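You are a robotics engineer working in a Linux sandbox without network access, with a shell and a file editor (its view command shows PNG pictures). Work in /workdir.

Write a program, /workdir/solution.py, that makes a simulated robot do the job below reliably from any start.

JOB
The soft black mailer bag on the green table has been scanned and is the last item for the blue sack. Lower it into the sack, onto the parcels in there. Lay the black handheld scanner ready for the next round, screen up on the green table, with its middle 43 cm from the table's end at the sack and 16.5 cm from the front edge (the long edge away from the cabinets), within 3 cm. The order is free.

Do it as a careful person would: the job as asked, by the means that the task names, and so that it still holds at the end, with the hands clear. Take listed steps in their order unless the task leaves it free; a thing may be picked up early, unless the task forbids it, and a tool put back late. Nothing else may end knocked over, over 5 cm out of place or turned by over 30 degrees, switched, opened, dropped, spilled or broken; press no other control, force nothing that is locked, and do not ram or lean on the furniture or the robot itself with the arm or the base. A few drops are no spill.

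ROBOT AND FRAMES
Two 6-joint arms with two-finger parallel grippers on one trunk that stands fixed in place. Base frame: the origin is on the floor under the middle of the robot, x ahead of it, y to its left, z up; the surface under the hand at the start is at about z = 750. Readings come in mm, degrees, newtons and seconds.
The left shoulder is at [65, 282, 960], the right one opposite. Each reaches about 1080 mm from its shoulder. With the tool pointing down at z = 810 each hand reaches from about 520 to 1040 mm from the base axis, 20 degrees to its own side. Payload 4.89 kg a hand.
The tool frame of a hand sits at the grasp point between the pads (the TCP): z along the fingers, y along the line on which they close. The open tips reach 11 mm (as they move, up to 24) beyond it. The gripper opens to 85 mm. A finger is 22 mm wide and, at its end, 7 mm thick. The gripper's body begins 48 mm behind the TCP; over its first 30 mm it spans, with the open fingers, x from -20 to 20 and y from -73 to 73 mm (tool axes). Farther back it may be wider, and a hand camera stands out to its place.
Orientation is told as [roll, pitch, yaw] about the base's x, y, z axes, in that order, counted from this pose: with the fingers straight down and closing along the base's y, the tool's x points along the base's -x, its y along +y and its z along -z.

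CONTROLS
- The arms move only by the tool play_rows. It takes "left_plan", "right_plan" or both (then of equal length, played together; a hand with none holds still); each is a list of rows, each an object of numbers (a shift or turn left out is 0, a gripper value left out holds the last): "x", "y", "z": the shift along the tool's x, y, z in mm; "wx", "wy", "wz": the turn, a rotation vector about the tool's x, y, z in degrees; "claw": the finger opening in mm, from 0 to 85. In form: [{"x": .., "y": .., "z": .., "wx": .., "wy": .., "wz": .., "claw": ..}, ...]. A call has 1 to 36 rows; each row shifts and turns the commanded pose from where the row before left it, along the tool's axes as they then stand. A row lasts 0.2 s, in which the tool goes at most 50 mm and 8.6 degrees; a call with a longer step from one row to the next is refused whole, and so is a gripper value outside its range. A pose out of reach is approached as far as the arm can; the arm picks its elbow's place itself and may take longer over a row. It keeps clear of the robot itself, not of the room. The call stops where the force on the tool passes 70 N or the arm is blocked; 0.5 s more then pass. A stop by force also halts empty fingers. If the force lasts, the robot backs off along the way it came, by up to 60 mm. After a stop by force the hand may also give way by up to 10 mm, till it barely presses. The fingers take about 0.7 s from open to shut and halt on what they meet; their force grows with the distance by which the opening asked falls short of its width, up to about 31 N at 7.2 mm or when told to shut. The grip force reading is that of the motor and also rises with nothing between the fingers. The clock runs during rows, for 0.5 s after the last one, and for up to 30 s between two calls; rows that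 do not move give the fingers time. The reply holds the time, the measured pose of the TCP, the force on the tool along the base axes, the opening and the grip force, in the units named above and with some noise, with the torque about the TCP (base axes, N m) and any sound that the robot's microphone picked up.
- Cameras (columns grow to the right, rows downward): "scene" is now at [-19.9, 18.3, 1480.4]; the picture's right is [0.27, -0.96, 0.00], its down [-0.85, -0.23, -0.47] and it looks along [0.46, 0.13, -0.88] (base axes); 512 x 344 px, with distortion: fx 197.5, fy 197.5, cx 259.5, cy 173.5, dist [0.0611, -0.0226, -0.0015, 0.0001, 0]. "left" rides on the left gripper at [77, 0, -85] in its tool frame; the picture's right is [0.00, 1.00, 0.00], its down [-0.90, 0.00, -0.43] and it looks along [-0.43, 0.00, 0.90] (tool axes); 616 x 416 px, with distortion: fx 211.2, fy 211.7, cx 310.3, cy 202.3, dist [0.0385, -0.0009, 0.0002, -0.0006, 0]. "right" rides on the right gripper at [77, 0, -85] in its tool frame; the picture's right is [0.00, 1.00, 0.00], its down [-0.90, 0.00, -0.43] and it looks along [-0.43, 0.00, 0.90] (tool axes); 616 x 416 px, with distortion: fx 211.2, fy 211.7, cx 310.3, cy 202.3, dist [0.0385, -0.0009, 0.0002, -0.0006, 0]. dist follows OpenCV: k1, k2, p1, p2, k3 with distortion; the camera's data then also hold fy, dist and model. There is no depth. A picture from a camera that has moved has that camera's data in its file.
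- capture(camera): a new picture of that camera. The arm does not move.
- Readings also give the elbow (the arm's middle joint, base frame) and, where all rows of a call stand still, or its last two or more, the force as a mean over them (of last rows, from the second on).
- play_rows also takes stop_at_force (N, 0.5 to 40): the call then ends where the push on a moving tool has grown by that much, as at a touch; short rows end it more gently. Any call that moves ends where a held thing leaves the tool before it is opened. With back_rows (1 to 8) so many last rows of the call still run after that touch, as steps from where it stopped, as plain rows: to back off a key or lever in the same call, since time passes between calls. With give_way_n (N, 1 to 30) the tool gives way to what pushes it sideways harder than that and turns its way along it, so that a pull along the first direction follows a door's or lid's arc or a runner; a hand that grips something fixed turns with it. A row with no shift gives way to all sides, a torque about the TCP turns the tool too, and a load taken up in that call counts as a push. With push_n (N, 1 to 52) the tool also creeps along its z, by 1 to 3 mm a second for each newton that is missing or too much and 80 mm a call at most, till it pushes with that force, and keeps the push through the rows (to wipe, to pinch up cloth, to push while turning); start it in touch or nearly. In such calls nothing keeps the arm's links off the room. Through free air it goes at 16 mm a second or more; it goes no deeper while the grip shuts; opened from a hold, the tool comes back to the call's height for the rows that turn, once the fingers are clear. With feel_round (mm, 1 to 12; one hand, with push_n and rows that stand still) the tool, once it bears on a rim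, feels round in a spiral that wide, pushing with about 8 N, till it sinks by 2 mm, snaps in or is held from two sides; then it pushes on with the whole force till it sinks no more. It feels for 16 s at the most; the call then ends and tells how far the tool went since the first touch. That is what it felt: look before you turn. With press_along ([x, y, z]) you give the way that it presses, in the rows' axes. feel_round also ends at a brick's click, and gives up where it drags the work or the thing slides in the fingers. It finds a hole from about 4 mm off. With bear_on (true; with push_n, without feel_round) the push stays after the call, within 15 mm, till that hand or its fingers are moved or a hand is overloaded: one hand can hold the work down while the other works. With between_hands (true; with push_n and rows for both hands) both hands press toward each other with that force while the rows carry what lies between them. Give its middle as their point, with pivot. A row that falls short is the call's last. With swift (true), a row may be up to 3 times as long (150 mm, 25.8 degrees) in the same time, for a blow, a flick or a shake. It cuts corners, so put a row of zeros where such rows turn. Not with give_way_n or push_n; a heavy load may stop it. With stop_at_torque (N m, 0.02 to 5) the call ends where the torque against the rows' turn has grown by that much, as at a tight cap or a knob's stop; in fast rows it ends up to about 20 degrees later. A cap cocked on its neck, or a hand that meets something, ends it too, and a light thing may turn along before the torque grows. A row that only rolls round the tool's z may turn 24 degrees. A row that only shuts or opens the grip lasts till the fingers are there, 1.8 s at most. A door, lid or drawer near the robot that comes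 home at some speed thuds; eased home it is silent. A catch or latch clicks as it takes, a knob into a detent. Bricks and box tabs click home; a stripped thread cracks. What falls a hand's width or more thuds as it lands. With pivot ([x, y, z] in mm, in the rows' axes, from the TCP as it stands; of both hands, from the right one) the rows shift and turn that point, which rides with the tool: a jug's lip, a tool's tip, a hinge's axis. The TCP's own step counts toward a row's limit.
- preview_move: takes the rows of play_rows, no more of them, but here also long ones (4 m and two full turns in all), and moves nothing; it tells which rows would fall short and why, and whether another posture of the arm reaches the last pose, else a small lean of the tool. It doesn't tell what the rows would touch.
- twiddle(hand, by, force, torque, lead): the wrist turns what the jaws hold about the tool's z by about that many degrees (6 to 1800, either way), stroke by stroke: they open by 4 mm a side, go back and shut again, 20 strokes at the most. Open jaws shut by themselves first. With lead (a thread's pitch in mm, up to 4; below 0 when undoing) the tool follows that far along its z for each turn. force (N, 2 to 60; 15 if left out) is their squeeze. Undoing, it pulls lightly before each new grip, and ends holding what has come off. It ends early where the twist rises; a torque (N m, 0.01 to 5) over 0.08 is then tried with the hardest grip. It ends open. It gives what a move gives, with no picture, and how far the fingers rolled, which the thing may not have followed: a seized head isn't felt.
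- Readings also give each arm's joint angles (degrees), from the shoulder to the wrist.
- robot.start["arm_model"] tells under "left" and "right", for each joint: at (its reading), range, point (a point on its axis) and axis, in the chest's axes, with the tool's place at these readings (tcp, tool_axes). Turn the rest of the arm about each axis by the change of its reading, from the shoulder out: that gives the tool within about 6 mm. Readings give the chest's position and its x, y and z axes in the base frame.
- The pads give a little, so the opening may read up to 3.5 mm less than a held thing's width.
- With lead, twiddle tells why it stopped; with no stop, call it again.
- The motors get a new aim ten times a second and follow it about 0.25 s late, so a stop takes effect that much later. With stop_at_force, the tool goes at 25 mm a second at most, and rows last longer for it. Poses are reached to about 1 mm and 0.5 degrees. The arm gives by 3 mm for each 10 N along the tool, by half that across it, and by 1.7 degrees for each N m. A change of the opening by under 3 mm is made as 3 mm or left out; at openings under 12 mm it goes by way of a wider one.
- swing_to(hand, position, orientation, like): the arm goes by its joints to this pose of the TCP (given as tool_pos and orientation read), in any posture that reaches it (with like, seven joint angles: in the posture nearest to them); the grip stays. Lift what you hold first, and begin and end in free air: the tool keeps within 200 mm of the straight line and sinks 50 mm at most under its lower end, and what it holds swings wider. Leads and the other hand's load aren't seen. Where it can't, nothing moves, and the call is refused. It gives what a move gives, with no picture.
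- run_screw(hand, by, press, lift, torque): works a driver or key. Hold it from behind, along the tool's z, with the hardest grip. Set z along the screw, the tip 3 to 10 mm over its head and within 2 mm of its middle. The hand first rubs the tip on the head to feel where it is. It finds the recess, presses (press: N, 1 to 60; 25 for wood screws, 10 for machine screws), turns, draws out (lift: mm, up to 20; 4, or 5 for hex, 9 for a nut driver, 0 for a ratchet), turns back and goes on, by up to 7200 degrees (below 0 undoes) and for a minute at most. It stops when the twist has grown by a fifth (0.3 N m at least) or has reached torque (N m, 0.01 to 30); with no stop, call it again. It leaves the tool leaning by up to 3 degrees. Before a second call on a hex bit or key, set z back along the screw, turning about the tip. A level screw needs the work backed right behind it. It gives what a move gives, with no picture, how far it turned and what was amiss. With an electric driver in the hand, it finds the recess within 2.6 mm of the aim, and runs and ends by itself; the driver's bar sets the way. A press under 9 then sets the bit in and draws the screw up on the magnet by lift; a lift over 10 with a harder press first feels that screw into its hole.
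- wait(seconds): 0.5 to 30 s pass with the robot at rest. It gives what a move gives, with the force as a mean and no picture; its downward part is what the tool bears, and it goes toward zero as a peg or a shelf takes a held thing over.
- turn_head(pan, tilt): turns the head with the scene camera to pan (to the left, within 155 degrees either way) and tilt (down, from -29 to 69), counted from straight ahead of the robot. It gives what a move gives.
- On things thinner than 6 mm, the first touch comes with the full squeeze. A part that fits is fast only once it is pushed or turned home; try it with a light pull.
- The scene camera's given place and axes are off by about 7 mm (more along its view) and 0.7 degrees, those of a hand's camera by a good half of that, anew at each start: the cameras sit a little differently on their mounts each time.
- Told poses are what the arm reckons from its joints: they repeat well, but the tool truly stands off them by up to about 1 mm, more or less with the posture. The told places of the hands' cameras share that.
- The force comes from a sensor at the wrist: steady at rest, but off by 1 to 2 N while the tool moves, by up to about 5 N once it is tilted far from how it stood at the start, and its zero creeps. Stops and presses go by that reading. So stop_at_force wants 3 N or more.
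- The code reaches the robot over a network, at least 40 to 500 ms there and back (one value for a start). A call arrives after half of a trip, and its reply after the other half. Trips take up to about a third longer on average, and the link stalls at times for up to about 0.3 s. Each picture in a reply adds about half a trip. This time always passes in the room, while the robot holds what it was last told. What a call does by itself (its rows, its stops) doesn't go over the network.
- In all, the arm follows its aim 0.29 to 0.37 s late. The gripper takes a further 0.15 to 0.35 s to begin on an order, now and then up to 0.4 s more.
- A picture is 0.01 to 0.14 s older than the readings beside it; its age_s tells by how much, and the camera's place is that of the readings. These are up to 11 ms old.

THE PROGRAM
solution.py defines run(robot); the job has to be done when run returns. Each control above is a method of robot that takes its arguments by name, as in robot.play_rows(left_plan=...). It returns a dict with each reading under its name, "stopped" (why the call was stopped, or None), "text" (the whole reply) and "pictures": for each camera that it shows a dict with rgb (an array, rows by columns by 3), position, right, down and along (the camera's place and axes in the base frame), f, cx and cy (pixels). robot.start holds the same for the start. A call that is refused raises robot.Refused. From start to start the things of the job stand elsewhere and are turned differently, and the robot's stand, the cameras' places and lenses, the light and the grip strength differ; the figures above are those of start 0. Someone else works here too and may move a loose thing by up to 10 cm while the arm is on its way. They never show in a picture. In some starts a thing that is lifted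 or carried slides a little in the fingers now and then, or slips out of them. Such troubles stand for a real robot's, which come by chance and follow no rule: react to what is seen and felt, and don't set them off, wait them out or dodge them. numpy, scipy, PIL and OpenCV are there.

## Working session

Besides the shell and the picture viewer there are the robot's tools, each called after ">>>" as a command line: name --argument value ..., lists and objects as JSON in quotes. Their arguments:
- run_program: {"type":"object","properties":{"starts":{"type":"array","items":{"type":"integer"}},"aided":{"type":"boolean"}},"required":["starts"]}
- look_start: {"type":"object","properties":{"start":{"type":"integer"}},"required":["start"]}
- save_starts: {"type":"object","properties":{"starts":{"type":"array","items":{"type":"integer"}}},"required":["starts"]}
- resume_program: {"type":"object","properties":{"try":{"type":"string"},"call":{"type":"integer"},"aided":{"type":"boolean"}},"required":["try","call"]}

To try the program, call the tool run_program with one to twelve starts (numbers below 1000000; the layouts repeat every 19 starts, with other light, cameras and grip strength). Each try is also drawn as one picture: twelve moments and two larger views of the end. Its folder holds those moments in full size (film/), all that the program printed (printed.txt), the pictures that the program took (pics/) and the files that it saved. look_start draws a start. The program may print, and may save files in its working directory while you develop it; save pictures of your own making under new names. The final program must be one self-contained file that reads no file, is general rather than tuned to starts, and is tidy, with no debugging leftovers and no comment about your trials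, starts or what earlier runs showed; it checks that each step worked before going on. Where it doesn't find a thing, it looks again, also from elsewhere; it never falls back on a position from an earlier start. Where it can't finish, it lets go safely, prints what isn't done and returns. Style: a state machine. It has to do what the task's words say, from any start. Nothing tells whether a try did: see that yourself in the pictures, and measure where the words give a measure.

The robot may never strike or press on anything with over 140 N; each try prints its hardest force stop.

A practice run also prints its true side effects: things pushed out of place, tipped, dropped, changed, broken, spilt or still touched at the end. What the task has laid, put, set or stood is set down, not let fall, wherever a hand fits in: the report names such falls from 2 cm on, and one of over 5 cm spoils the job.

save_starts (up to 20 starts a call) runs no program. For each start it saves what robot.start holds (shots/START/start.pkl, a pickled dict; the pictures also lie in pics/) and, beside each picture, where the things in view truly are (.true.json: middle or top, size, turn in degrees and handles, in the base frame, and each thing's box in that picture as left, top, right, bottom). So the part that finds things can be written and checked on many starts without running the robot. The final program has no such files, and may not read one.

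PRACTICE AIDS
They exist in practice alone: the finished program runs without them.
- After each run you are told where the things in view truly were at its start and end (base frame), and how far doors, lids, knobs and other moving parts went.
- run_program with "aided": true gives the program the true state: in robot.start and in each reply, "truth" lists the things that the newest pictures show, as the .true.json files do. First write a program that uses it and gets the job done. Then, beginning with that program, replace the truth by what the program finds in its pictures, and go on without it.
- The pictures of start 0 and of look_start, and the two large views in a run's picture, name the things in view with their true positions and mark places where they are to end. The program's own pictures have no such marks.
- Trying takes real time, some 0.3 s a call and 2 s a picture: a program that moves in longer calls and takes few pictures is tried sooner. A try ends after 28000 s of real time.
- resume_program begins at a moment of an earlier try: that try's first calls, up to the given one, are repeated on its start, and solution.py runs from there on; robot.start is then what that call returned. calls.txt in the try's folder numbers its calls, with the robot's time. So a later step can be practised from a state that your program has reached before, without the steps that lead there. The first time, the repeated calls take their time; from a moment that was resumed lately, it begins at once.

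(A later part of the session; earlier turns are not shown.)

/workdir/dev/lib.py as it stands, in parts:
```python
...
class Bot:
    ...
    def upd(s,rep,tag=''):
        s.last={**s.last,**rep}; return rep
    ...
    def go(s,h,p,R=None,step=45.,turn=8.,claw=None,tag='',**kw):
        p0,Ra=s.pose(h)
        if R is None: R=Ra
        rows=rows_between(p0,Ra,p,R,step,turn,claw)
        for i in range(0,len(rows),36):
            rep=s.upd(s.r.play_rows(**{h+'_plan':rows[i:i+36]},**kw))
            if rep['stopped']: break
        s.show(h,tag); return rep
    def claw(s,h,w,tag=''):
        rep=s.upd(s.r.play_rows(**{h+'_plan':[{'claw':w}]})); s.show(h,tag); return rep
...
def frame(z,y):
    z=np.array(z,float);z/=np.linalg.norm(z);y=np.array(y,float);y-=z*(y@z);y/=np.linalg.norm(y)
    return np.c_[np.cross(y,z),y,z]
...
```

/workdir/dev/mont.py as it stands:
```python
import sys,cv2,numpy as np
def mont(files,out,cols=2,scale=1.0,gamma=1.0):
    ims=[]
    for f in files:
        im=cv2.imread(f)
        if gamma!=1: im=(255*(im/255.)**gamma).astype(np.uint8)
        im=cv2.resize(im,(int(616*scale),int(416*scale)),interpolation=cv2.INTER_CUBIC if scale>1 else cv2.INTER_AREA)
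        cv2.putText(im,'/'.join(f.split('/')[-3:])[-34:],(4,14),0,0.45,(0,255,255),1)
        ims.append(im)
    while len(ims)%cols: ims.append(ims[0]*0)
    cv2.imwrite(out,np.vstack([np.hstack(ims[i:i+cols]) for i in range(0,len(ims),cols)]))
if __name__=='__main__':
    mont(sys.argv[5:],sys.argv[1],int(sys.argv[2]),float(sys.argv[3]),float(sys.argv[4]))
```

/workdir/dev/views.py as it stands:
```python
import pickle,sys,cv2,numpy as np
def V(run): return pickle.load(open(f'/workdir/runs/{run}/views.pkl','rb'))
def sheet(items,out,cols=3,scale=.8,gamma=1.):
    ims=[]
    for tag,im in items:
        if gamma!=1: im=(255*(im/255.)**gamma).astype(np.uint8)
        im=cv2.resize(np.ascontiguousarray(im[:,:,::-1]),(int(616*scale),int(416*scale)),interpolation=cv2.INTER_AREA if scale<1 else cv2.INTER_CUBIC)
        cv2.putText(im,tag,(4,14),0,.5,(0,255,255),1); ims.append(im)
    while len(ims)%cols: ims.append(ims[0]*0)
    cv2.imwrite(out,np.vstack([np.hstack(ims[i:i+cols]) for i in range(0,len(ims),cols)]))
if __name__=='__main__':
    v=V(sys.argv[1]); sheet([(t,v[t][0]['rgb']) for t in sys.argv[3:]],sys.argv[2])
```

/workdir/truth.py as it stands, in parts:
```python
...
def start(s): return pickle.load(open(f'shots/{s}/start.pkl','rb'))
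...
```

>>> run_program --starts '[7,8,9,10,11,13,14,15,16,17,18,19]' --aided true

```text
start 7: the program ran to its end; ended at 113 s after 67 calls; force stops 0; side effects: none; picture: runs/012_start7/film.png
truly, at the start (base frame, mm): black mailer bag middle [469.0, 29.0, 874.0]; blue sack middle [765.0, 526.0, 321.0]; handheld scanner middle [714.0, 127.0, 760.0], turned -37.0 degrees; green table top [627.0, -449.0, 750.0], turned -94.0 degrees; held parcel middle [470.0, 20.0, 804.0], turned -90.0 degrees; front scan key middle [679.0, 79.0, 770.0], slid to -0.0 (shut 0.0, open 1.0); left scan key middle [691.0, 159.0, 760.0], slid to -0.0 (shut 0.0, open 1.0)
truly, at the end (base frame, mm): black mailer bag middle [662.0, 465.0, 254.0]; blue sack middle [765.0, 527.0, 320.0]; handheld scanner middle [424.0, -184.0, 760.0], turned -37.0 degrees; green table top [627.0, -449.0, 750.0], turned -94.0 degrees; front scan key middle [389.0, -232.0, 770.0], slid to -0.0 (shut 0.0, open 1.0); left scan key middle [401.0, -152.0, 760.0], slid to -0.0 (shut 0.0, open 1.0); right scan key middle [461.0, -197.0, 760.0], slid to -0.0 (shut 0.0, open 1.0); held parcel middle [470.0, 20.0, 804.0], turned -90.0 degrees; long parcel middle [661.0, -483.0, 787.0], turned -52.0 degrees
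truly, parts that move: front scan key slides from 0 (shut) to 1 (open) mm: -0 at the start, -0 to -0 on the way, -0 at the end; left scan key slides from 0 (shut) to 1 (open) mm: -0 at the start, -0 to -0 on the way, -0 at the end; left cabinet left door turns from 0 (shut) to 100 (open) degrees: 4.6 at the start, 4.6 to 4.6 on the way, 4.6 at the end; right scan key slides from 0 (shut) to 1 (open) mm: -0 at the start, -0 to -0 on the way, -0 at the end; scanner power key slides from 0 (shut) to 1 (open) mm: -0 at the start, -0 to -0 on the way, -0 at the end
touch 432.9
END [712. 415. 254.] [ 474. -234.  760.]

start 8: the program ran to its end; ended at 118 s after 82 calls; force stops 0; side effects: none; picture: runs/012_start8/film.png
truly, at the start (base frame, mm): black mailer bag middle [519.0, 29.0, 874.0]; blue sack middle [815.0, 526.0, 321.0]; handheld scanner middle [752.0, -56.0, 760.0], turned -37.0 degrees; green table top [677.0, -449.0, 750.0], turned -94.0 degrees; front scan key middle [717.0, -104.0, 770.0], slid to -0.0 (shut 0.0, open 1.0); held parcel middle [520.0, 20.0, 804.0], turned -90.0 degrees; left scan key middle [729.0, -24.0, 760.0], slid to -0.0 (shut 0.0, open 1.0); tall parcel middle [891.0, -372.0, 843.0], turned -45.0 degrees; long parcel middle [711.0, -483.0, 787.0], turned -52.0 degrees
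truly, at the end (base frame, mm): black mailer bag middle [707.0, 464.0, 252.0]; blue sack middle [814.0, 525.0, 320.0]; handheld scanner middle [472.0, -187.0, 760.0], turned -38.0 degrees; green table top [677.0, -449.0, 750.0], turned -94.0 degrees; front scan key middle [435.0, -234.0, 770.0], slid to -0.0 (shut 0.0, open 1.0); left scan key middle [449.0, -155.0, 760.0], slid to -0.0 (shut 0.0, open 1.0); right scan key middle [508.0, -201.0, 760.0], slid to -0.0 (shut 0.0, open 1.0); held parcel middle [520.0, 20.0, 804.0], turned -90.0 degrees; long parcel middle [711.0, -483.0, 787.0], turned -52.0 degrees
truly, parts that move: front scan key slides from 0 (shut) to 1 (open) mm: -0 at the start, -0 to -0 on the way, -0 at the end; left scan key slides from 0 (shut) to 1 (open) mm: -0 at the start, -0 to -0 on the way, -0 at the end; left cabinet left door turns from 0 (shut) to 100 (open) degrees: 4.6 at the start, 4.6 to 4.6 on the way, 4.6 at the end; right scan key slides from 0 (shut) to 1 (open) mm: -0 at the start, -0 to -0 on the way, -0 at the end; scanner power key slides from 0 (shut) to 1 (open) mm: -0 at the start, -0 to -0 on the way, -0 at the end
touch 432.8
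LOST scanner 2 94.7 [457.7, -205.4, 800.9] {'name': 'handheld scanner', 'centre': [507.0, -179.0, 760.0], 'size': [80.0, 160.0, 21.0], 'yaw': -38.0, 'tilt': 0, 'foot_top_z': [750.0, 771.0]}
END [707. 414. 252.] [ 472. -237.  760.]

start 9: the program ran to its end; ended at 127 s after 96 calls; force stops 0; side effects: none; picture: runs/012_start9/film.png
truly, at the start (base frame, mm): black mailer bag middle [519.0, -71.0, 874.0]; blue sack middle [814.0, 427.0, 321.0]; handheld scanner middle [814.0, -95.0, 760.0], turned -37.0 degrees; green table top [677.0, -549.0, 750.0], turned -94.0 degrees; held parcel middle [520.0, -80.0, 804.0], turned -90.0 degrees; front scan key middle [779.0, -142.0, 770.0], slid to -0.0 (shut 0.0, open 1.0); left scan key middle [791.0, -63.0, 760.0], slid to -0.0 (shut 0.0, open 1.0)
truly, at the end (base frame, mm): black mailer bag middle [707.0, 363.0, 252.0]; blue sack middle [814.0, 426.0, 320.0]; handheld scanner middle [473.0, -284.0, 760.0], turned -36.0 degrees; green table top [677.0, -549.0, 750.0], turned -94.0 degrees; front scan key middle [438.0, -332.0, 770.0], slid to -0.0 (shut 0.0, open 1.0); left scan key middle [450.0, -253.0, 760.0], slid to -0.0 (shut 0.0, open 1.0); right scan key middle [510.0, -296.0, 760.0], slid to -0.0 (shut 0.0, open 1.0); held parcel middle [520.0, -80.0, 804.0], turned -90.0 degrees; long parcel middle [711.0, -583.0, 787.0], turned -52.0 degrees
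truly, parts that move: front scan key slides from 0 (shut) to 1 (open) mm: -0 at the start, -0 to -0 on the way, -0 at the end; left scan key slides from 0 (shut) to 1 (open) mm: -0 at the start, -0 to -0 on the way, -0 at the end; left cabinet left door turns from 0 (shut) to 100 (open) degrees: 4.6 at the start, 4.6 to 4.6 on the way, 4.6 at the end; right scan key slides from 0 (shut) to 1 (open) mm: -0 at the start, -0 to -0 on the way, -0 at the end; scanner power key slides from 0 (shut) to 1 (open) mm: -0 at the start, -0 to -0 on the way, -0 at the end
touch 435.0
LOST scanner 2 91.6 [457.9, -305.6, 799.4] {'name': 'handheld scanner', 'centre': [474.0, -288.0, 760.0], 'size': [80.0, 160.0, 21.0], 'yaw': -36.0, 'tilt': 0, 'foot_top_z': [750.0, 771.0]}
LOST scanner 1 105.2 [639.4, -269.2, 800.3] {'name': 'handheld scanner', 'centre': [591.0, -264.0, 760.0], 'size': [80.0, 160.0, 21.0], 'yaw': -36.0, 'tilt': 0, 'foot_top_z': [750.0, 771.0]}
END [707. 413. 252.] [ 473. -234.  760.]

start 10: the program ran to its end; ended at 150 s after 95 calls; force stops 0; side effects: none; picture: runs/012_start10/film.png
truly, at the start (base frame, mm): black mailer bag middle [569.0, -71.0, 874.0]; blue sack middle [865.0, 426.0, 321.0]; handheld scanner middle [884.0, -196.0, 760.0], turned -37.0 degrees; green table top [727.0, -549.0, 750.0], turned -94.0 degrees; held parcel middle [570.0, -80.0, 804.0], turned -90.0 degrees; front scan key middle [849.0, -244.0, 770.0], slid to -0.0 (shut 0.0, open 1.0); left scan key middle [861.0, -164.0, 760.0], slid to -0.0 (shut 0.0, open 1.0)
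truly, at the end (base frame, mm): black mailer bag middle [755.0, 366.0, 252.0]; blue sack middle [864.0, 425.0, 320.0]; handheld scanner middle [522.0, -285.0, 760.0], turned -37.0 degrees; green table top [727.0, -549.0, 750.0], turned -94.0 degrees; front scan key middle [487.0, -332.0, 770.0], slid to -0.0 (shut 0.0, open 1.0); left scan key middle [499.0, -253.0, 760.0], slid to -0.0 (shut 0.0, open 1.0); right scan key middle [559.0, -298.0, 760.0], slid to -0.0 (shut 0.0, open 1.0); held parcel middle [570.0, -80.0, 804.0], turned -90.0 degrees; long parcel middle [761.0, -583.0, 787.0], turned -52.0 degrees
truly, parts that move: front scan key slides from 0 (shut) to 1 (open) mm: -0 at the start, -0 to -0 on the way, -0 at the end; left scan key slides from 0 (shut) to 1 (open) mm: -0 at the start, -0 to -0 on the way, -0 at the end; left cabinet left door turns from 0 (shut) to 100 (open) degrees: 4.6 at the start, 4.6 to 4.6 on the way, 4.6 at the end; right scan key slides from 0 (shut) to 1 (open) mm: -0 at the start, -0 to -0 on the way, -0 at the end; scanner power key slides from 0 (shut) to 1 (open) mm: -0 at the start, -0 to -0 on the way, -0 at the end
MOVED laid 82.2 small oblong parcel [921.0, 380.0, 256.0] -> [924.0, 377.0, 255.0] 0.0 None
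touch 433.5
LOST scanner 2 106.9 [776.9, -250.6, 800.7] {'name': 'handheld scanner', 'centre': [797.0, -229.0, 760.0], 'size': [80.0, 160.0, 21.0], 'yaw': -37.0, 'tilt': 0, 'foot_top_z': [750.0, 771.0]}
LOST scanner 0 123.0 [782.0, -248.5, 799.3] {'name': 'handheld scanner', 'centre': [795.0, -230.0, 760.0], 'size': [80.0, 160.0, 21.0], 'yaw': -37.0, 'tilt': 0, 'foot_top_z': [750.0, 771.0]}
END [705. 416. 252.] [ 472. -235.  760.]

start 11: the program ran to its end; ended at 100 s after 67 calls; force stops 0; side effects: none; picture: runs/012_start11/film.png
truly, at the start (base frame, mm): black mailer bag middle [519.0, 29.0, 874.0]; blue sack middle [814.0, 527.0, 321.0]; handheld scanner middle [728.0, 93.0, 760.0], turned -37.0 degrees; green table top [677.0, -449.0, 750.0], turned -94.0 degrees; held parcel middle [520.0, 20.0, 804.0], turned -90.0 degrees; front scan key middle [693.0, 46.0, 770.0], slid to -0.0 (shut 0.0, open 1.0); left scan key middle [705.0, 125.0, 760.0], slid to -0.0 (shut 0.0, open 1.0)
truly, at the end (base frame, mm): black mailer bag middle [712.0, 467.0, 254.0]; blue sack middle [814.0, 527.0, 320.0]; handheld scanner middle [473.0, -185.0, 760.0], turned -36.0 degrees; green table top [677.0, -449.0, 750.0], turned -94.0 degrees; front scan key middle [438.0, -232.0, 770.0], slid to -0.0 (shut 0.0, open 1.0); right scan key middle [510.0, -198.0, 760.0], slid to -0.0 (shut 0.0, open 1.0); left scan key middle [450.0, -153.0, 760.0], slid to -0.0 (shut 0.0, open 1.0); held parcel middle [520.0, 20.0, 804.0], turned -90.0 degrees; long parcel middle [711.0, -483.0, 787.0], turned -52.0 degrees
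truly, parts that move: front scan key slides from 0 (shut) to 1 (open) mm: -0 at the start, -0 to -0 on the way, -0 at the end; left scan key slides from 0 (shut) to 1 (open) mm: -0 at the start, -0 to -0 on the way, -0 at the end; left cabinet left door turns from 0 (shut) to 100 (open) degrees: 4.6 at the start, 4.6 to 4.6 on the way, 4.6 at the end; right scan key slides from 0 (shut) to 1 (open) mm: -0 at the start, -0 to -0 on the way, -0 at the end; scanner power key slides from 0 (shut) to 1 (open) mm: -0 at the start, -0 to -0 on the way, -0 at the end
touch 434.7
END [712. 417. 254.] [ 473. -235.  760.]

start 13: the program ran to its end; ended at 130 s after 97 calls; force stops 0; side effects: none; picture: runs/012_start13/film.png
truly, at the start (base frame, mm): black mailer bag middle [519.0, -71.0, 874.0]; blue sack middle [815.0, 426.0, 321.0]; handheld scanner middle [840.0, -82.0, 760.0], turned -37.0 degrees; green table top [677.0, -549.0, 750.0], turned -94.0 degrees; held parcel middle [520.0, -80.0, 804.0], turned -90.0 degrees; front scan key middle [805.0, -130.0, 770.0], slid to -0.0 (shut 0.0, open 1.0); left scan key middle [817.0, -50.0, 760.0], slid to -0.0 (shut 0.0, open 1.0)
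truly, at the end (base frame, mm): black mailer bag middle [808.0, 213.0, 98.0]; blue sack middle [814.0, 424.0, 320.0]; handheld scanner middle [473.0, -286.0, 760.0], turned -39.0 degrees; green table top [677.0, -549.0, 750.0], turned -94.0 degrees; front scan key middle [436.0, -332.0, 770.0], slid to -0.0 (shut 0.0, open 1.0); left scan key middle [452.0, -253.0, 760.0], slid to -0.0 (shut 0.0, open 1.0); right scan key middle [510.0, -300.0, 760.0], slid to -0.0 (shut 0.0, open 1.0); held parcel middle [520.0, -80.0, 804.0], turned -90.0 degrees; long parcel middle [711.0, -583.0, 787.0], turned -52.0 degrees
truly, parts that move: front scan key slides from 0 (shut) to 1 (open) mm: -0 at the start, -0 to -0 on the way, -0 at the end; left scan key slides from 0 (shut) to 1 (open) mm: -0 at the start, -0 to -0 on the way, -0 at the end; left cabinet left door turns from 0 (shut) to 100 (open) degrees: 4.6 at the start, 4.6 to 4.6 on the way, 4.6 at the end; right scan key slides from 0 (shut) to 1 (open) mm: -0 at the start, -0 to -0 on the way, -0 at the end; scanner power key slides from 0 (shut) to 1 (open) mm: -0 at the start, -0 to -0 on the way, -0 at the end
MOVED laid 68.7 small oblong parcel [871.0, 380.0, 256.0] -> [877.0, 379.0, 255.0] 0.0 None
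touch 435.3
LOST scanner 2 90.8 [597.7, -276.6, 799.5] {'name': 'handheld scanner', 'centre': [676.0, -241.0, 760.0], 'size': [80.0, 160.0, 21.0], 'yaw': -39.0, 'tilt': 0, 'foot_top_z': [750.0, 771.0]}
LOST scanner 2 107.3 [491.1, -297.8, 800.8] {'name': 'handheld scanner', 'centre': [570.0, -265.0, 760.0], 'size': [80.0, 160.0, 21.0], 'yaw': -39.0, 'tilt': 0, 'foot_top_z': [750.0, 771.0]}
END [808. 263.  98.] [ 473. -236.  760.]

start 14: the program ran to its end; ended at 100 s after 67 calls; force stops 0; side effects: none; picture: runs/012_start14/film.png
truly, at the start (base frame, mm): black mailer bag middle [569.0, 29.0, 874.0]; blue sack middle [865.0, 526.0, 321.0]; handheld scanner middle [833.0, -132.0, 760.0], turned -37.0 degrees; green table top [727.0, -449.0, 750.0], turned -94.0 degrees; held parcel middle [570.0, 20.0, 804.0], turned -90.0 degrees; front scan key middle [798.0, -180.0, 770.0], slid to -0.0 (shut 0.0, open 1.0); left scan key middle [810.0, -100.0, 760.0], slid to -0.0 (shut 0.0, open 1.0)
truly, at the end (base frame, mm): black mailer bag middle [782.0, 524.0, 261.0]; blue sack middle [864.0, 525.0, 320.0]; handheld scanner middle [523.0, -185.0, 760.0], turned -36.0 degrees; green table top [727.0, -449.0, 750.0], turned -94.0 degrees; front scan key middle [488.0, -233.0, 770.0], slid to -0.0 (shut 0.0, open 1.0); left scan key middle [500.0, -153.0, 760.0], slid to -0.0 (shut 0.0, open 1.0); right scan key middle [560.0, -198.0, 760.0], slid to -0.0 (shut 0.0, open 1.0); held parcel middle [570.0, 20.0, 804.0], turned -90.0 degrees; long parcel middle [761.0, -483.0, 787.0], turned -52.0 degrees
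truly, parts that move: front scan key slides from 0 (shut) to 1 (open) mm: -0 at the start, -0 to -0 on the way, -0 at the end; left scan key slides from 0 (shut) to 1 (open) mm: -0 at the start, -0 to -0 on the way, -0 at the end; left cabinet left door turns from 0 (shut) to 100 (open) degrees: 4.6 at the start, 4.6 to 4.6 on the way, 4.6 at the end; right scan key slides from 0 (shut) to 1 (open) mm: -0 at the start, -0 to -0 on the way, -0 at the end; scanner power key slides from 0 (shut) to 1 (open) mm: -0 at the start, -0 to -0 on the way, -0 at the end
touch 432.3
END [732. 474. 261.] [ 473. -235.  760.]

start 15: the program ran to its end; ended at 117 s after 81 calls; force stops 0; side effects: none; picture: runs/012_start15/film.png
truly, at the start (base frame, mm): black mailer bag middle [519.0, 29.0, 874.0]; blue sack middle [815.0, 526.0, 321.0]; handheld scanner middle [836.0, -134.0, 760.0], turned -37.0 degrees; green table top [677.0, -449.0, 750.0], turned -94.0 degrees; front scan key middle [801.0, -182.0, 770.0], slid to -0.0 (shut 0.0, open 1.0); held parcel middle [520.0, 20.0, 804.0], turned -90.0 degrees; tall parcel middle [891.0, -372.0, 843.0], turned -45.0 degrees; long parcel middle [711.0, -483.0, 787.0], turned -52.0 degrees
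truly, at the end (base frame, mm): black mailer bag middle [705.0, 460.0, 251.0]; blue sack middle [814.0, 525.0, 320.0]; handheld scanner middle [473.0, -185.0, 760.0], turned -39.0 degrees; green table top [677.0, -449.0, 750.0], turned -94.0 degrees; front scan key middle [436.0, -231.0, 770.0], slid to -0.0 (shut 0.0, open 1.0); left scan key middle [452.0, -152.0, 760.0], slid to -0.0 (shut 0.0, open 1.0); right scan key middle [510.0, -199.0, 760.0], slid to -0.0 (shut 0.0, open 1.0); held parcel middle [520.0, 20.0, 804.0], turned -90.0 degrees; long parcel middle [711.0, -483.0, 787.0], turned -52.0 degrees
truly, parts that move: front scan key slides from 0 (shut) to 1 (open) mm: -0 at the start, -0 to -0 on the way, -0 at the end; left cabinet left door turns from 0 (shut) to 100 (open) degrees: 4.6 at the start, 4.6 to 4.6 on the way, 4.6 at the end; right scan key slides from 0 (shut) to 1 (open) mm: -0 at the start, -0 to -0 on the way, -0 at the end; left scan key slides from 0 (shut) to 1 (open) mm: -0 at the start, -0 to -0 on the way, -0 at the end; scanner power key slides from 0 (shut) to 1 (open) mm: -0 at the start, -0 to -0 on the way, -0 at the end
touch 432.5
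LOST scanner 1 94.0 [729.7, -149.3, 799.4] {'name': 'handheld scanner', 'centre': [769.0, -133.0, 760.0], 'size': [80.0, 160.0, 21.0], 'yaw': -39.0, 'tilt': 0, 'foot_top_z': [750.0, 771.0]}
END [705. 410. 251.] [ 473. -235.  760.]

start 16: the program ran to its end; ended at 104 s after 67 calls; force stops 0; side effects: none; picture: runs/012_start16/film.png
truly, at the start (base frame, mm): black mailer bag middle [519.0, 29.0, 874.0]; blue sack middle [815.0, 526.0, 321.0]; handheld scanner middle [802.0, 147.0, 760.0], turned -37.0 degrees; green table top [677.0, -449.0, 750.0], turned -94.0 degrees; held parcel middle [520.0, 20.0, 804.0], turned -90.0 degrees; front scan key middle [767.0, 99.0, 770.0], slid to -0.0 (shut 0.0, open 1.0); left scan key middle [779.0, 179.0, 760.0], slid to -0.0 (shut 0.0, open 1.0)
truly, at the end (base frame, mm): black mailer bag middle [714.0, 470.0, 254.0]; blue sack middle [815.0, 527.0, 320.0]; handheld scanner middle [473.0, -185.0, 760.0], turned 1.0 degrees; front scan key middle [474.0, -244.0, 770.0], slid to -0.0 (shut 0.0, open 1.0); left scan key middle [436.0, -174.0, 760.0], slid to -0.0 (shut 0.0, open 1.0); right scan key middle [511.0, -173.0, 760.0], slid to -0.0 (shut 0.0, open 1.0); held parcel middle [517.0, 50.0, 804.0], turned -80.0 degrees; long parcel middle [711.0, -483.0, 787.0], turned -52.0 degrees
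truly, parts that move: front scan key slides from 0 (shut) to 1 (open) mm: -0 at the start, -0 to -0 on the way, -0 at the end; left scan key slides from 0 (shut) to 1 (open) mm: -0 at the start, -0 to -0 on the way, -0 at the end; left cabinet left door turns from 0 (shut) to 100 (open) degrees: 4.6 at the start, 4.6 to 4.6 on the way, 4.6 at the end; right scan key slides from 0 (shut) to 1 (open) mm: -0 at the start, -0 to -0 on the way, -0 at the end
touch 433.2
MOVED s03 84.2 held parcel [520.0, 20.0, 804.0] -> [520.0, 35.0, 804.0] -86.0 None
MOVED s04 88.5 held parcel [520.0, 35.0, 804.0] -> [517.0, 50.0, 804.0] -80.0 None
END [714. 420. 254.] [ 473. -235.  760.]

start 17: the program ran to its end; ended at 132 s after 94 calls; force stops 0; side effects: none; picture: runs/012_start17/film.png
truly, at the start (base frame, mm): black mailer bag middle [469.0, -71.0, 874.0]; blue sack middle [765.0, 426.0, 321.0]; handheld scanner middle [860.0, 13.0, 760.0], turned -37.0 degrees; green table top [627.0, -549.0, 750.0], turned -94.0 degrees; held parcel middle [470.0, -80.0, 804.0], turned -90.0 degrees; front scan key middle [825.0, -35.0, 770.0], slid to -0.0 (shut 0.0, open 1.0); left scan key middle [837.0, 45.0, 760.0], slid to -0.0 (shut 0.0, open 1.0)
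truly, at the end (base frame, mm): black mailer bag middle [651.0, 355.0, 250.0]; blue sack middle [764.0, 426.0, 320.0]; handheld scanner middle [423.0, -285.0, 760.0], turned -42.0 degrees; green table top [627.0, -549.0, 750.0], turned -94.0 degrees; front scan key middle [383.0, -328.0, 770.0], slid to -0.0 (shut 0.0, open 1.0); right scan key middle [458.0, -301.0, 760.0], slid to -0.0 (shut 0.0, open 1.0); left scan key middle [403.0, -251.0, 760.0], slid to -0.0 (shut 0.0, open 1.0); held parcel middle [470.0, -80.0, 804.0], turned -90.0 degrees; long parcel middle [661.0, -583.0, 787.0], turned -52.0 degrees
truly, parts that move: front scan key slides from 0 (shut) to 1 (open) mm: -0 at the start, -0 to -0 on the way, -0 at the end; left scan key slides from 0 (shut) to 1 (open) mm: -0 at the start, -0 to -0 on the way, -0 at the end; left cabinet left door turns from 0 (shut) to 100 (open) degrees: 4.6 at the start, 4.6 to 4.6 on the way, 4.6 at the end; right scan key slides from 0 (shut) to 1 (open) mm: -0 at the start, -0 to -0 on the way, -0 at the end; scanner power key slides from 0 (shut) to 1 (open) mm: -0 at the start, -0 to -0 on the way, -0 at the end
touch 432.2
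LOST scanner 1 94.1 [747.2, -150.3, 798.9] {'name': 'handheld scanner', 'centre': [795.0, -76.0, 760.0], 'size': [80.0, 160.0, 21.0], 'yaw': -42.0, 'tilt': 0, 'foot_top_z': [750.0, 771.0]}
LOST scanner 0 106.8 [778.1, -94.5, 799.5] {'name': 'handheld scanner', 'centre': [795.0, -77.0, 760.0], 'size': [80.0, 160.0, 21.0], 'yaw': -42.0, 'tilt': 0, 'foot_top_z': [750.0, 771.0]}
END [701. 405. 250.] [ 473. -235.  760.]

start 18: the program ran to its end; ended at 99 s after 67 calls; force stops 0; side effects: none; picture: runs/012_start18/film.png
truly, at the start (base frame, mm): black mailer bag middle [469.0, -71.0, 874.0]; blue sack middle [765.0, 426.0, 321.0]; handheld scanner middle [731.0, 30.0, 760.0], turned -37.0 degrees; green table top [627.0, -549.0, 750.0], turned -94.0 degrees; held parcel middle [470.0, -80.0, 804.0], turned -90.0 degrees; front scan key middle [696.0, -18.0, 770.0], slid to -0.0 (shut 0.0, open 1.0); left scan key middle [708.0, 62.0, 760.0], slid to -0.0 (shut 0.0, open 1.0)
truly, at the end (base frame, mm): black mailer bag middle [678.0, 421.0, 259.0]; blue sack middle [764.0, 426.0, 320.0]; handheld scanner middle [423.0, -285.0, 760.0], turned -37.0 degrees; green table top [627.0, -549.0, 750.0], turned -94.0 degrees; front scan key middle [387.0, -332.0, 770.0], slid to -0.0 (shut 0.0, open 1.0); right scan key middle [460.0, -297.0, 760.0], slid to -0.0 (shut 0.0, open 1.0); left scan key middle [400.0, -253.0, 760.0], slid to -0.0 (shut 0.0, open 1.0); held parcel middle [470.0, -80.0, 804.0], turned -90.0 degrees; long parcel middle [661.0, -583.0, 787.0], turned -52.0 degrees
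truly, parts that move: front scan key slides from 0 (shut) to 1 (open) mm: -0 at the start, -0 to -0 on the way, -0 at the end; left scan key slides from 0 (shut) to 1 (open) mm: -0 at the start, -0 to -0 on the way, -0 at the end; left cabinet left door turns from 0 (shut) to 100 (open) degrees: 4.6 at the start, 4.6 to 4.6 on the way, 4.6 at the end; right scan key slides from 0 (shut) to 1 (open) mm: -0 at the start, -0 to -0 on the way, -0 at the end; scanner power key slides from 0 (shut) to 1 (open) mm: -0 at the start, -0 to -0 on the way, -0 at the end
touch 432.9
END [728. 471. 259.] [ 473. -235.  760.]

start 19: the program ran to its end; ended at 108 s after 67 calls; force stops 0; side effects: none; picture: runs/012_start19/film.png
truly, at the start (base frame, mm): black mailer bag middle [519.0, -21.0, 874.0]; blue sack middle [815.0, 476.0, 321.0]; handheld scanner middle [886.0, 7.0, 760.0], turned -37.0 degrees; green table top [677.0, -499.0, 750.0], turned -94.0 degrees; held parcel middle [520.0, -30.0, 804.0], turned -90.0 degrees
truly, at the end (base frame, mm): black mailer bag middle [707.0, 411.0, 252.0]; blue sack middle [814.0, 476.0, 320.0]; handheld scanner middle [473.0, -235.0, 760.0], turned 0.0 degrees; front scan key middle [473.0, -294.0, 770.0], slid to -0.0 (shut 0.0, open 1.0); held parcel middle [520.0, -30.0, 804.0], turned -90.0 degrees; long parcel middle [711.0, -533.0, 787.0], turned -52.0 degrees
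truly, parts that move: left scan key slides from 0 (shut) to 1 (open) mm: -0 at the start, -0 to -0 on the way, -0 at the end; front scan key slides from 0 (shut) to 1 (open) mm: -0 at the start, -0 to -0 on the way, -0 at the end; left cabinet left door turns from 0 (shut) to 100 (open) degrees: 4.6 at the start, 4.6 to 4.6 on the way, 4.6 at the end; right scan key slides from 0 (shut) to 1 (open) mm: -0 at the start, -0 to -0 on the way, -0 at the end
MOVED laid 77.0 small oblong parcel [871.0, 430.0, 256.0] -> [874.0, 427.0, 255.0] 0.0 None
touch 432.7
END [707. 411. 252.] [ 473. -235.  760.]
```

```bash
cd /workdir && sed -n 33,46p runs/012_start13/calls.txt | tr '\n' ';'; python3 - <<'E'
import sys; sys.path.insert(0,'dev')
from views import *
for s in (7,8,9,10,11,13,14,15,16,17,18,19):
    v=V(f'012_start{s}'); print(s,v['s04'][2]['right_grip_force'],v['s04'][2]['right_finger_gap'],v['c0'][2]['left_grip_force'],v['c0'][2]['left_finger_gap'], 'slost' in v, [t['corners'] for t in v['laid'][1] if 'mailer' in t['name']] if s in(13,14,19) else '')
E
cat > dev/e11.py <<'E'
def tilt(phi,yaw=95):
    u=np.array([np.cos(np.radians(yaw)),np.sin(np.radians(yaw)),0]); s,c=np.sin(np.radians(phi)),np.cos(np.radians(phi))
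    return frame(u*s+[0,0,-c],u*c+[0,0,s])
def run(robot):
    b=Bot(robot); b.show=lambda *a:None; o=np.array([0,-50,0])
    def snap(tag):
        b.snap('left'); L=b.last
        for t in L['truth']:
            if 'mailer' in t['name']: print(tag,np.round(L['left_tool_pos']-o).astype(int),'F',L['left_contact_force'],np.array(t['centre'],int)-o,(np.array(t['corners'],int)-o).tolist())
    u=np.array([np.cos(np.radians(95)),np.sin(np.radians(95)),0]); C=o+[738,482,0]
    def P(s,z): return C+s*u+[0,0,z]
    b.go('left',P(-25,400),stop_at_force=3); z0=b.last['left_tool_pos'][2]; snap('t')
    b.go('left',P(-55,z0-40),tilt(40),step=8)
    b.go('left',P(-92,z0-105),tilt(40),step=8); snap('bent')
    b.claw('left',60); snap('open')
    b.go('left',P(-100,z0-125),tilt(35),step=8); snap('a')
    b.go('left',P(-115,z0-125),tilt(20),step=8,claw=85); snap('b')
    b.go('left',P(-115,z0-90),tilt(15),step=8); snap('c')
    b.go('left',P(-60,z0+100),tilt(0),step=25); snap('d')
    b.go('left',o+[780,460,1000],tilt(0))
E
cat dev/lib.py dev/e11.py > solution.py
```

```text
33 44.9 s play_rows;34 45.0 s capture;35 47.8 s play_rows;36 51.3 s play_rows;37 51.4 s capture;38 54.3 s play_rows;39 56.4 s play_rows;40 59.1 s play_rows;41 60.7 s play_rows;42 62.0 s play_rows;43 63.1 s play_rows;44 64.9 s play_rows;45 67.2 s play_rows;46 68.7 s play_rows;7 40.2 74.0 41.3 24.0 False 
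8 28.8 74.1 29.3 24.8 True 
9 34.4 74.0 35.2 24.4 True 
10 33.7 74.0 34.0 24.4 True 
11 30.9 74.0 30.4 24.8 False 
13 40.7 73.8 40.5 24.1 True [[[884.0, 239.0, 17.0], [746.0, 257.0, 15.0], [734.0, 187.0, 174.0], [869.0, 178.0, 180.0]]]
14 42.8 74.4 42.4 24.1 False [[[884.0, 574.0, 300.0], [757.0, 641.0, 252.0], [676.0, 469.0, 226.0], [805.0, 402.0, 270.0]]]
15 27.0 73.9 26.7 25.3 True 
16 37.6 73.9 38.2 24.1 False 
17 32.6 74.1 33.0 24.5 True 
18 34.7 74.5 35.6 24.4 False 
19 36.5 74.1 36.4 24.3 False [[[795.0, 489.0, 280.0], [653.0, 518.0, 236.0], [617.0, 329.0, 223.0], [760.0, 300.0, 267.0]]]
```

>>> resume_program --try "012_start13" --call 37 --aided true

```text
start 13: the program ran to its end; ended at 71 s after 16 calls; force stops 0; side effects: none; picture: runs/013_start13/film.png
truly, at the start (base frame, mm): black mailer bag middle [519.0, -71.0, 874.0]; blue sack middle [815.0, 426.0, 321.0]; handheld scanner middle [840.0, -82.0, 760.0], turned -37.0 degrees; green table top [677.0, -549.0, 750.0], turned -94.0 degrees; held parcel middle [520.0, -80.0, 804.0], turned -90.0 degrees; front scan key middle [805.0, -130.0, 770.0], slid to -0.0 (shut 0.0, open 1.0); left scan key middle [817.0, -50.0, 760.0], slid to -0.0 (shut 0.0, open 1.0)
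truly, at the end (base frame, mm): black mailer bag middle [728.0, 421.0, 260.0]; blue sack middle [814.0, 426.0, 320.0]; handheld scanner middle [840.0, -82.0, 760.0], turned -37.0 degrees; green table top [677.0, -549.0, 750.0], turned -94.0 degrees; held parcel middle [520.0, -80.0, 804.0], turned -90.0 degrees; front scan key middle [805.0, -130.0, 770.0], slid to -0.0 (shut 0.0, open 1.0)
truly, parts that move: front scan key slides from 0 (shut) to 1 (open) mm: -0 at the start, -0 to -0 on the way, -0 at the end; left scan key slides from 0 (shut) to 1 (open) mm: -0 at the start, -0 to -0 on the way, -0 at the end; left cabinet left door turns from 0 (shut) to 100 (open) degrees: 4.6 at the start, 4.6 to 4.6 on the way, 4.6 at the end
t [740 457 435] F [-0.4, -0.1, 0.1] [735 509 349] [[851, 530, 324], [743, 567, 267], [615, 485, 376], [716, 442, 445]]
bent [746 391 330] F [-1.0, 1.7, 1.8] [734 476 282] [[844, 522, 293], [716, 589, 250], [620, 426, 279], [747, 375, 333]]
open [746 391 329] F [-0.1, 0.3, -0.1] [730 476 279] [[831, 531, 318], [711, 590, 247], [628, 416, 240], [740, 364, 328]]
a [746 382 310] F [0.1, 0.2, -0.4] [730 472 269] [[836, 519, 302], [713, 590, 251], [622, 421, 234], [739, 355, 303]]
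b [748 367 311] F [-0.8, 0.6, -0.5] [728 471 260] [[833, 516, 299], [709, 589, 253], [619, 421, 224], [746, 348, 266]]
c [748 368 346] F [-0.5, 0.0, -0.1] [728 471 260] [[833, 516, 298], [709, 589, 253], [619, 421, 224], [746, 348, 265]]
d [743 423 535] F [-0.1, 0.3, 0.1] [728 471 260] [[834, 516, 298], [709, 589, 253], [619, 421, 224], [746, 348, 265]]
```

```bash
cd /workdir && python3 - <<'E'
s=open('dev/e11.py').read()
i=s.index("    b.go('left',P(-25,400)"); j=s.index("    b.go('left',P(-115,z0-90)")
s=s[:i]+"    z0=435.3; snap('b'); b.upd(robot.wait(seconds=1)); snap('b+1')\n"+s[j:]
open('dev/e12.py','w').write(s)
E
cat dev/lib.py dev/e12.py > solution.py
```

```text
(no output)
```

>>> resume_program --try "012_start13" --call 43 --aided true

```text
start 13: the program ran to its end; ended at 72 s after 8 calls; force stops 0; side effects: none; picture: runs/014_start13/film.png
truly, at the start (base frame, mm): black mailer bag middle [519.0, -71.0, 874.0]; blue sack middle [815.0, 426.0, 321.0]; handheld scanner middle [840.0, -82.0, 760.0], turned -37.0 degrees; green table top [677.0, -549.0, 750.0], turned -94.0 degrees; held parcel middle [520.0, -80.0, 804.0], turned -90.0 degrees; front scan key middle [805.0, -130.0, 770.0], slid to -0.0 (shut 0.0, open 1.0); left scan key middle [817.0, -50.0, 760.0], slid to -0.0 (shut 0.0, open 1.0)
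truly, at the end (base frame, mm): black mailer bag middle [697.0, 266.0, 303.0]; blue sack middle [809.0, 416.0, 317.0]; handheld scanner middle [840.0, -82.0, 760.0], turned -37.0 degrees; green table top [677.0, -549.0, 750.0], turned -94.0 degrees; held parcel middle [520.0, -80.0, 804.0], turned -90.0 degrees; front scan key middle [805.0, -130.0, 770.0], slid to -0.0 (shut 0.0, open 1.0)
truly, parts that move: front scan key slides from 0 (shut) to 1 (open) mm: -0 at the start, -0 to -0 on the way, -0 at the end; left scan key slides from 0 (shut) to 1 (open) mm: -0 at the start, -0 to -0 on the way, -0 at the end; left cabinet left door turns from 0 (shut) to 100 (open) degrees: 4.6 at the start, 4.6 to 4.6 on the way, 4.6 at the end
b [748 368 310] F [-0.7, 1.0, -0.9] [719 450 260] [[822, 504, 294], [692, 566, 247], [615, 391, 224], [740, 330, 288]]
b+1 [748 368 311] F [-0.7, 1.1, -1.0] [719 450 260] [[822, 504, 293], [692, 566, 246], [615, 391, 225], [740, 330, 288]]
c [748 367 345] F [-0.4, 1.2, -1.5] [716 438 274] [[815, 503, 297], [683, 548, 239], [615, 368, 248], [740, 328, 325]]
d [743 424 536] F [0.2, 0.5, -0.3] [713 379 354] [[775, 470, 357], [770, 486, 357], [653, 269, 353], [670, 274, 354]]
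```

```bash
cd /workdir && ls runs/014_start13/pics runs/013_start13/pics | tr '\n' ' '; python3 dev/mont.py /tmp/a.png 2 1.0 0.55 $(ls runs/014_start13/pics/*left.png | tail -4 | sed -n '1p;3p;4p') $(ls runs/013_start13/pics/*left.png | tail -7 | sed -n '3p;4p;5p')
```

```text
runs/013_start13/pics: 046_left.json 046_left.png 048_left.json 048_left.png 052_left.json 052_left.png 054_left.json 054_left.png 057_left.json 057_left.png 059_left.json 059_left.png 061_left.json 061_left.png 064_left.json 064_left.png  runs/014_start13/pics: 057_left.json 057_left.png 059_left.json 059_left.png 061_left.json 061_left.png 064_left.json 064_left.png 
```

View /tmp/a.png

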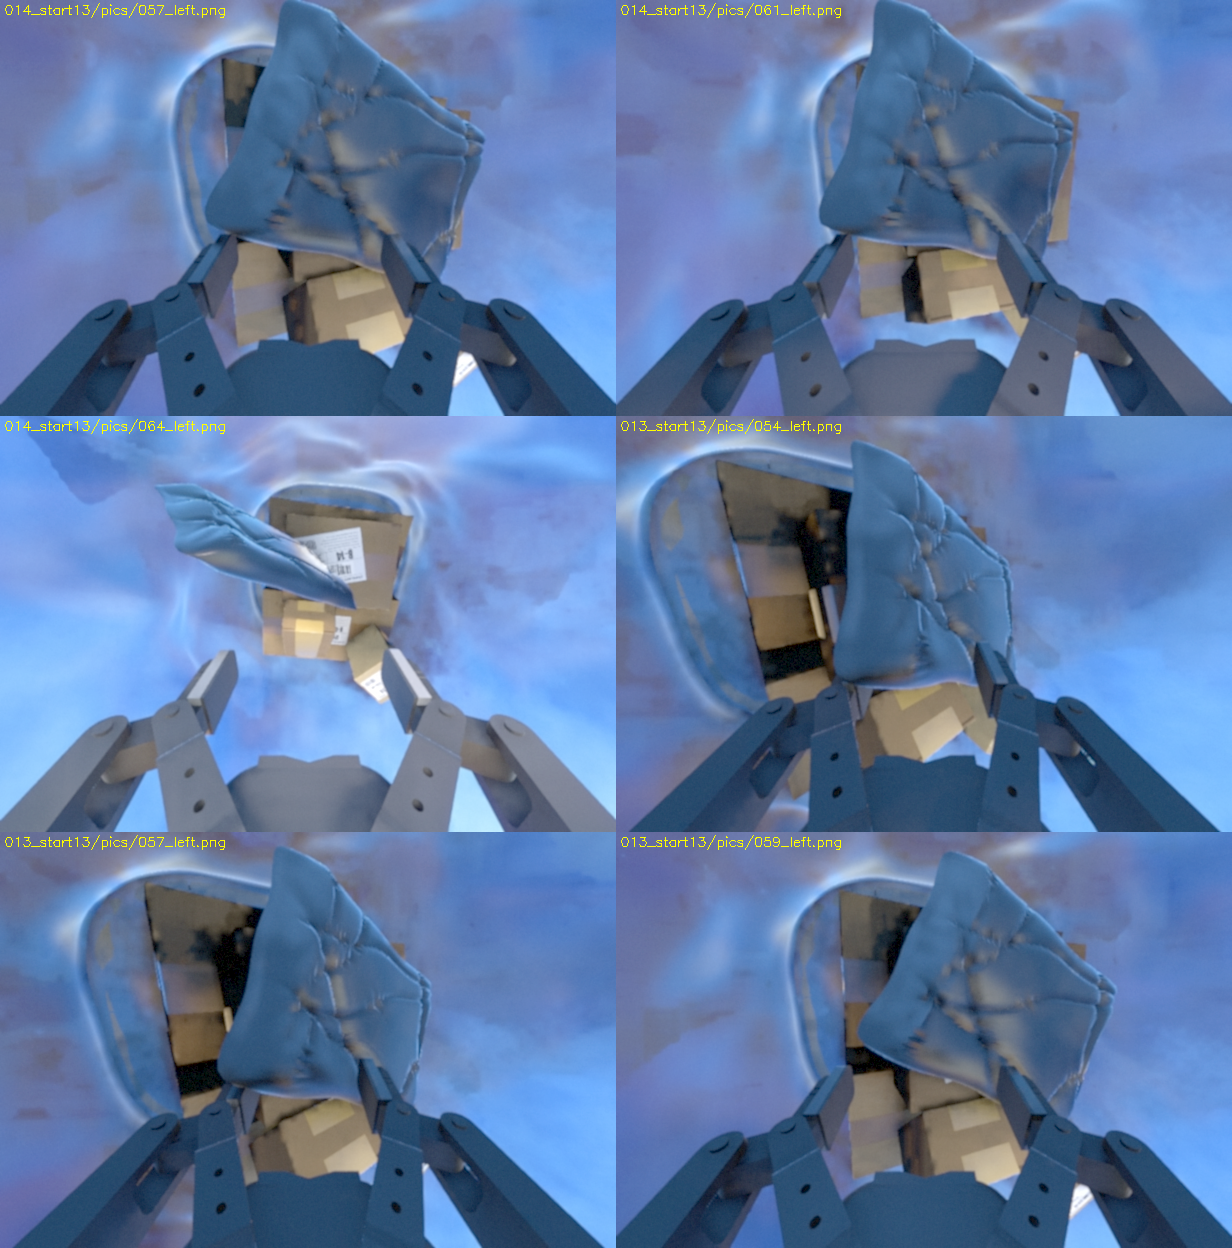

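```bash
cd /workdir && cat > dev/e13.py <<'E'
def tilt(phi,yaw=92):
    u=np.array([np.cos(np.radians(yaw)),np.sin(np.radians(yaw)),0]); s,c=np.sin(np.radians(phi)),np.cos(np.radians(phi))
    return frame(u*s+[0,0,-c],u*c+[0,0,s])
def run(robot):
    b=Bot(robot); b.show=lambda *a:None
    o=np.round((np.array(robot.start['left_tool_pos'])-[740,462,680])/50)*50; o[2]=0
    def snap(tag):
        st=b.last.get('stopped'); b.snap('left'); L=b.last
        for t in L['truth']:
            if 'mailer' in t['name']:
                cs=np.array(t['corners'])-o
                print(tag,np.round(L['left_tool_pos']-o).astype(int),round(L['left_orientation'][0]),'F',L['left_contact_force'],(np.array(t['centre'])-o).astype(int),cs[cs[:,1].argmin()].astype(int),bool(st))
    u=np.array([np.cos(np.radians(92)),np.sin(np.radians(92)),0]); C=o+[733,485,0]
    def P(s,z): return C+s*u+[0,0,z]
    b.go('left',P(-25,480),tilt(35),step=15)
    b.go('left',P(-25,400),stop_at_force=3); z0=b.last['left_tool_pos'][2]
    b.go('left',P(-55,z0-40),tilt(40),step=8)
    b.go('left',P(-90,z0-100),tilt(38),step=8)
    b.claw('left',60); snap('open')
    b.go('left',P(-108,z0-165),tilt(22),step=8,stop_at_force=4); snap('low'); z1=b.last['left_tool_pos'][2]
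    b.claw('left',85)
    b.go('left',P(-125,z1+5),tilt(20),step=8); snap('b')
    b.go('left',P(-125,z1+90),tilt(10),step=15)
    b.go('left',P(-60,z0+100),tilt(0),step=25); snap('d')
    b.go('left',o+[780,460,1000],tilt(0))
E
cat dev/lib.py dev/e13.py > solution.py
```

```text
(no output)
```

>>> resume_program --try "012_start13" --call 35 --aided true

```text
start 13: the program ran to its end; ended at 74 s after 15 calls; force stops 0; side effects: none; picture: runs/015_start13/film.png
truly, at the start (base frame, mm): black mailer bag middle [519.0, -71.0, 874.0]; blue sack middle [815.0, 426.0, 321.0]; handheld scanner middle [840.0, -82.0, 760.0], turned -37.0 degrees; green table top [677.0, -549.0, 750.0], turned -94.0 degrees; held parcel middle [520.0, -80.0, 804.0], turned -90.0 degrees; front scan key middle [805.0, -130.0, 770.0], slid to -0.0 (shut 0.0, open 1.0); left scan key middle [817.0, -50.0, 760.0], slid to -0.0 (shut 0.0, open 1.0)
truly, at the end (base frame, mm): black mailer bag middle [716.0, 422.0, 255.0]; blue sack middle [814.0, 427.0, 320.0]; handheld scanner middle [840.0, -82.0, 760.0], turned -37.0 degrees; green table top [677.0, -549.0, 750.0], turned -94.0 degrees; held parcel middle [520.0, -80.0, 804.0], turned -90.0 degrees; front scan key middle [805.0, -130.0, 770.0], slid to -0.0 (shut 0.0, open 1.0)
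truly, parts that move: front scan key slides from 0 (shut) to 1 (open) mm: -0 at the start, -0 to -0 on the way, -0 at the end; left scan key slides from 0 (shut) to 1 (open) mm: -0 at the start, -0 to -0 on the way, -0 at the end; left cabinet left door turns from 0 (shut) to 100 (open) degrees: 4.6 at the start, 4.6 to 4.6 on the way, 4.6 at the end
open [736 395 333] 38 F [-0.4, 0.9, -0.7] [725 480 281] [728 368 332] False
low [736 380 279] 25 F [-2.7, 0.0, 2.0] [717 472 256] [729 352 267] True
b [737 360 284] 20 F [-0.7, 1.8, 0.3] [716 472 255] [731 348 260] False
d [734 425 532] 0 F [0.0, -0.2, -0.8] [716 472 255] [731 348 260] False
```

>>> resume_program --try "012_start10" --call 35 --aided true

```text
start 10: the program ran to its end; ended at 89 s after 15 calls; force stops 0; side effects: none; picture: runs/016_start10/film.png
truly, at the start (base frame, mm): black mailer bag middle [569.0, -71.0, 874.0]; blue sack middle [865.0, 426.0, 321.0]; handheld scanner middle [884.0, -196.0, 760.0], turned -37.0 degrees; green table top [727.0, -549.0, 750.0], turned -94.0 degrees; held parcel middle [570.0, -80.0, 804.0], turned -90.0 degrees; front scan key middle [849.0, -244.0, 770.0], slid to -0.0 (shut 0.0, open 1.0); left scan key middle [861.0, -164.0, 760.0], slid to -0.0 (shut 0.0, open 1.0)
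truly, at the end (base frame, mm): black mailer bag middle [772.0, 424.0, 257.0]; blue sack middle [864.0, 426.0, 320.0]; handheld scanner middle [884.0, -196.0, 760.0], turned -37.0 degrees; green table top [727.0, -549.0, 750.0], turned -94.0 degrees; held parcel middle [570.0, -80.0, 804.0], turned -90.0 degrees; front scan key middle [849.0, -244.0, 770.0], slid to -0.0 (shut 0.0, open 1.0)
truly, parts that move: front scan key slides from 0 (shut) to 1 (open) mm: -0 at the start, -0 to -0 on the way, -0 at the end; left scan key slides from 0 (shut) to 1 (open) mm: -0 at the start, -0 to -0 on the way, -0 at the end; left cabinet left door turns from 0 (shut) to 100 (open) degrees: 4.6 at the start, 4.6 to 4.6 on the way, 4.6 at the end
open [736 395 333] 38 F [2.1, 1.0, -0.9] [728 480 282] [730 368 332] False
low [737 380 280] 24 F [0.8, 1.7, 1.3] [723 473 258] [733 353 269] True
b [737 361 286] 20 F [1.1, 2.1, -0.2] [722 474 257] [734 350 261] False
d [735 424 534] 0 F [0.1, 0.3, -0.4] [722 474 257] [734 350 261] False
```

>>> resume_program --try "012_start17" --call 35 --aided true

```text
start 17: the program ran to its end; ended at 78 s after 15 calls; force stops 0; side effects: none; picture: runs/017_start17/film.png
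truly, at the start (base frame, mm): black mailer bag middle [469.0, -71.0, 874.0]; blue sack middle [765.0, 426.0, 321.0]; handheld scanner middle [860.0, 13.0, 760.0], turned -37.0 degrees; green table top [627.0, -549.0, 750.0], turned -94.0 degrees; held parcel middle [470.0, -80.0, 804.0], turned -90.0 degrees; front scan key middle [825.0, -35.0, 770.0], slid to -0.0 (shut 0.0, open 1.0); left scan key middle [837.0, 45.0, 760.0], slid to -0.0 (shut 0.0, open 1.0)
truly, at the end (base frame, mm): black mailer bag middle [668.0, 422.0, 255.0]; blue sack middle [764.0, 427.0, 320.0]; handheld scanner middle [860.0, 13.0, 760.0], turned -37.0 degrees; green table top [627.0, -549.0, 750.0], turned -94.0 degrees; held parcel middle [470.0, -80.0, 804.0], turned -90.0 degrees
truly, parts that move: front scan key slides from 0 (shut) to 1 (open) mm: -0 at the start, -0 to -0 on the way, -0 at the end; left scan key slides from 0 (shut) to 1 (open) mm: -0 at the start, -0 to -0 on the way, -0 at the end; left cabinet left door turns from 0 (shut) to 100 (open) degrees: 4.6 at the start, 4.6 to 4.6 on the way, 4.6 at the end
open [736 396 332] 38 F [-1.8, -0.4, -1.0] [726 480 281] [729 368 331] False
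low [736 380 279] 24 F [-3.3, -1.3, 1.0] [718 472 256] [730 352 266] True
b [738 360 283] 20 F [-1.5, 0.5, -0.3] [717 472 255] [731 349 260] False
d [735 425 532] 0 F [0.0, 0.1, -0.4] [718 472 255] [731 349 260] False
```

```bash
cd /workdir && python3 - <<'E'
import sys; sys.path.insert(0,'dev')
from views import *
it=[]
for s in (7,9,10,14,16,17):
    v=V(f'012_start{s}')
    for t in('front','end','side','table'): it.append((f'{s} {t}',v[t][0]['rgb']))
    print(s,[(round(v[t][0]['f']),round(v[t][0]['cx']),round(v[t][0]['cy']),v[t][0]['rgb'].shape[:2]) for t in('scene','front','end')])
sheet(it,'/tmp/a.png',4,.62)
E
```

```text
7 [(202, 260, 174, (344, 512)), (211, 310, 202, (416, 616)), (211, 310, 202, (416, 616))]
9 [(228, 260, 174, (344, 512)), (211, 310, 202, (416, 616)), (211, 310, 202, (416, 616))]
10 [(251, 260, 174, (344, 512)), (211, 310, 202, (416, 616)), (211, 310, 202, (416, 616))]
14 [(225, 260, 174, (344, 512)), (211, 310, 202, (416, 616)), (211, 310, 202, (416, 616))]
16 [(212, 260, 174, (344, 512)), (211, 310, 202, (416, 616)), (211, 310, 202, (416, 616))]
17 [(198, 260, 174, (344, 512)), (211, 310, 202, (416, 616)), (211, 310, 202, (416, 616))]
```

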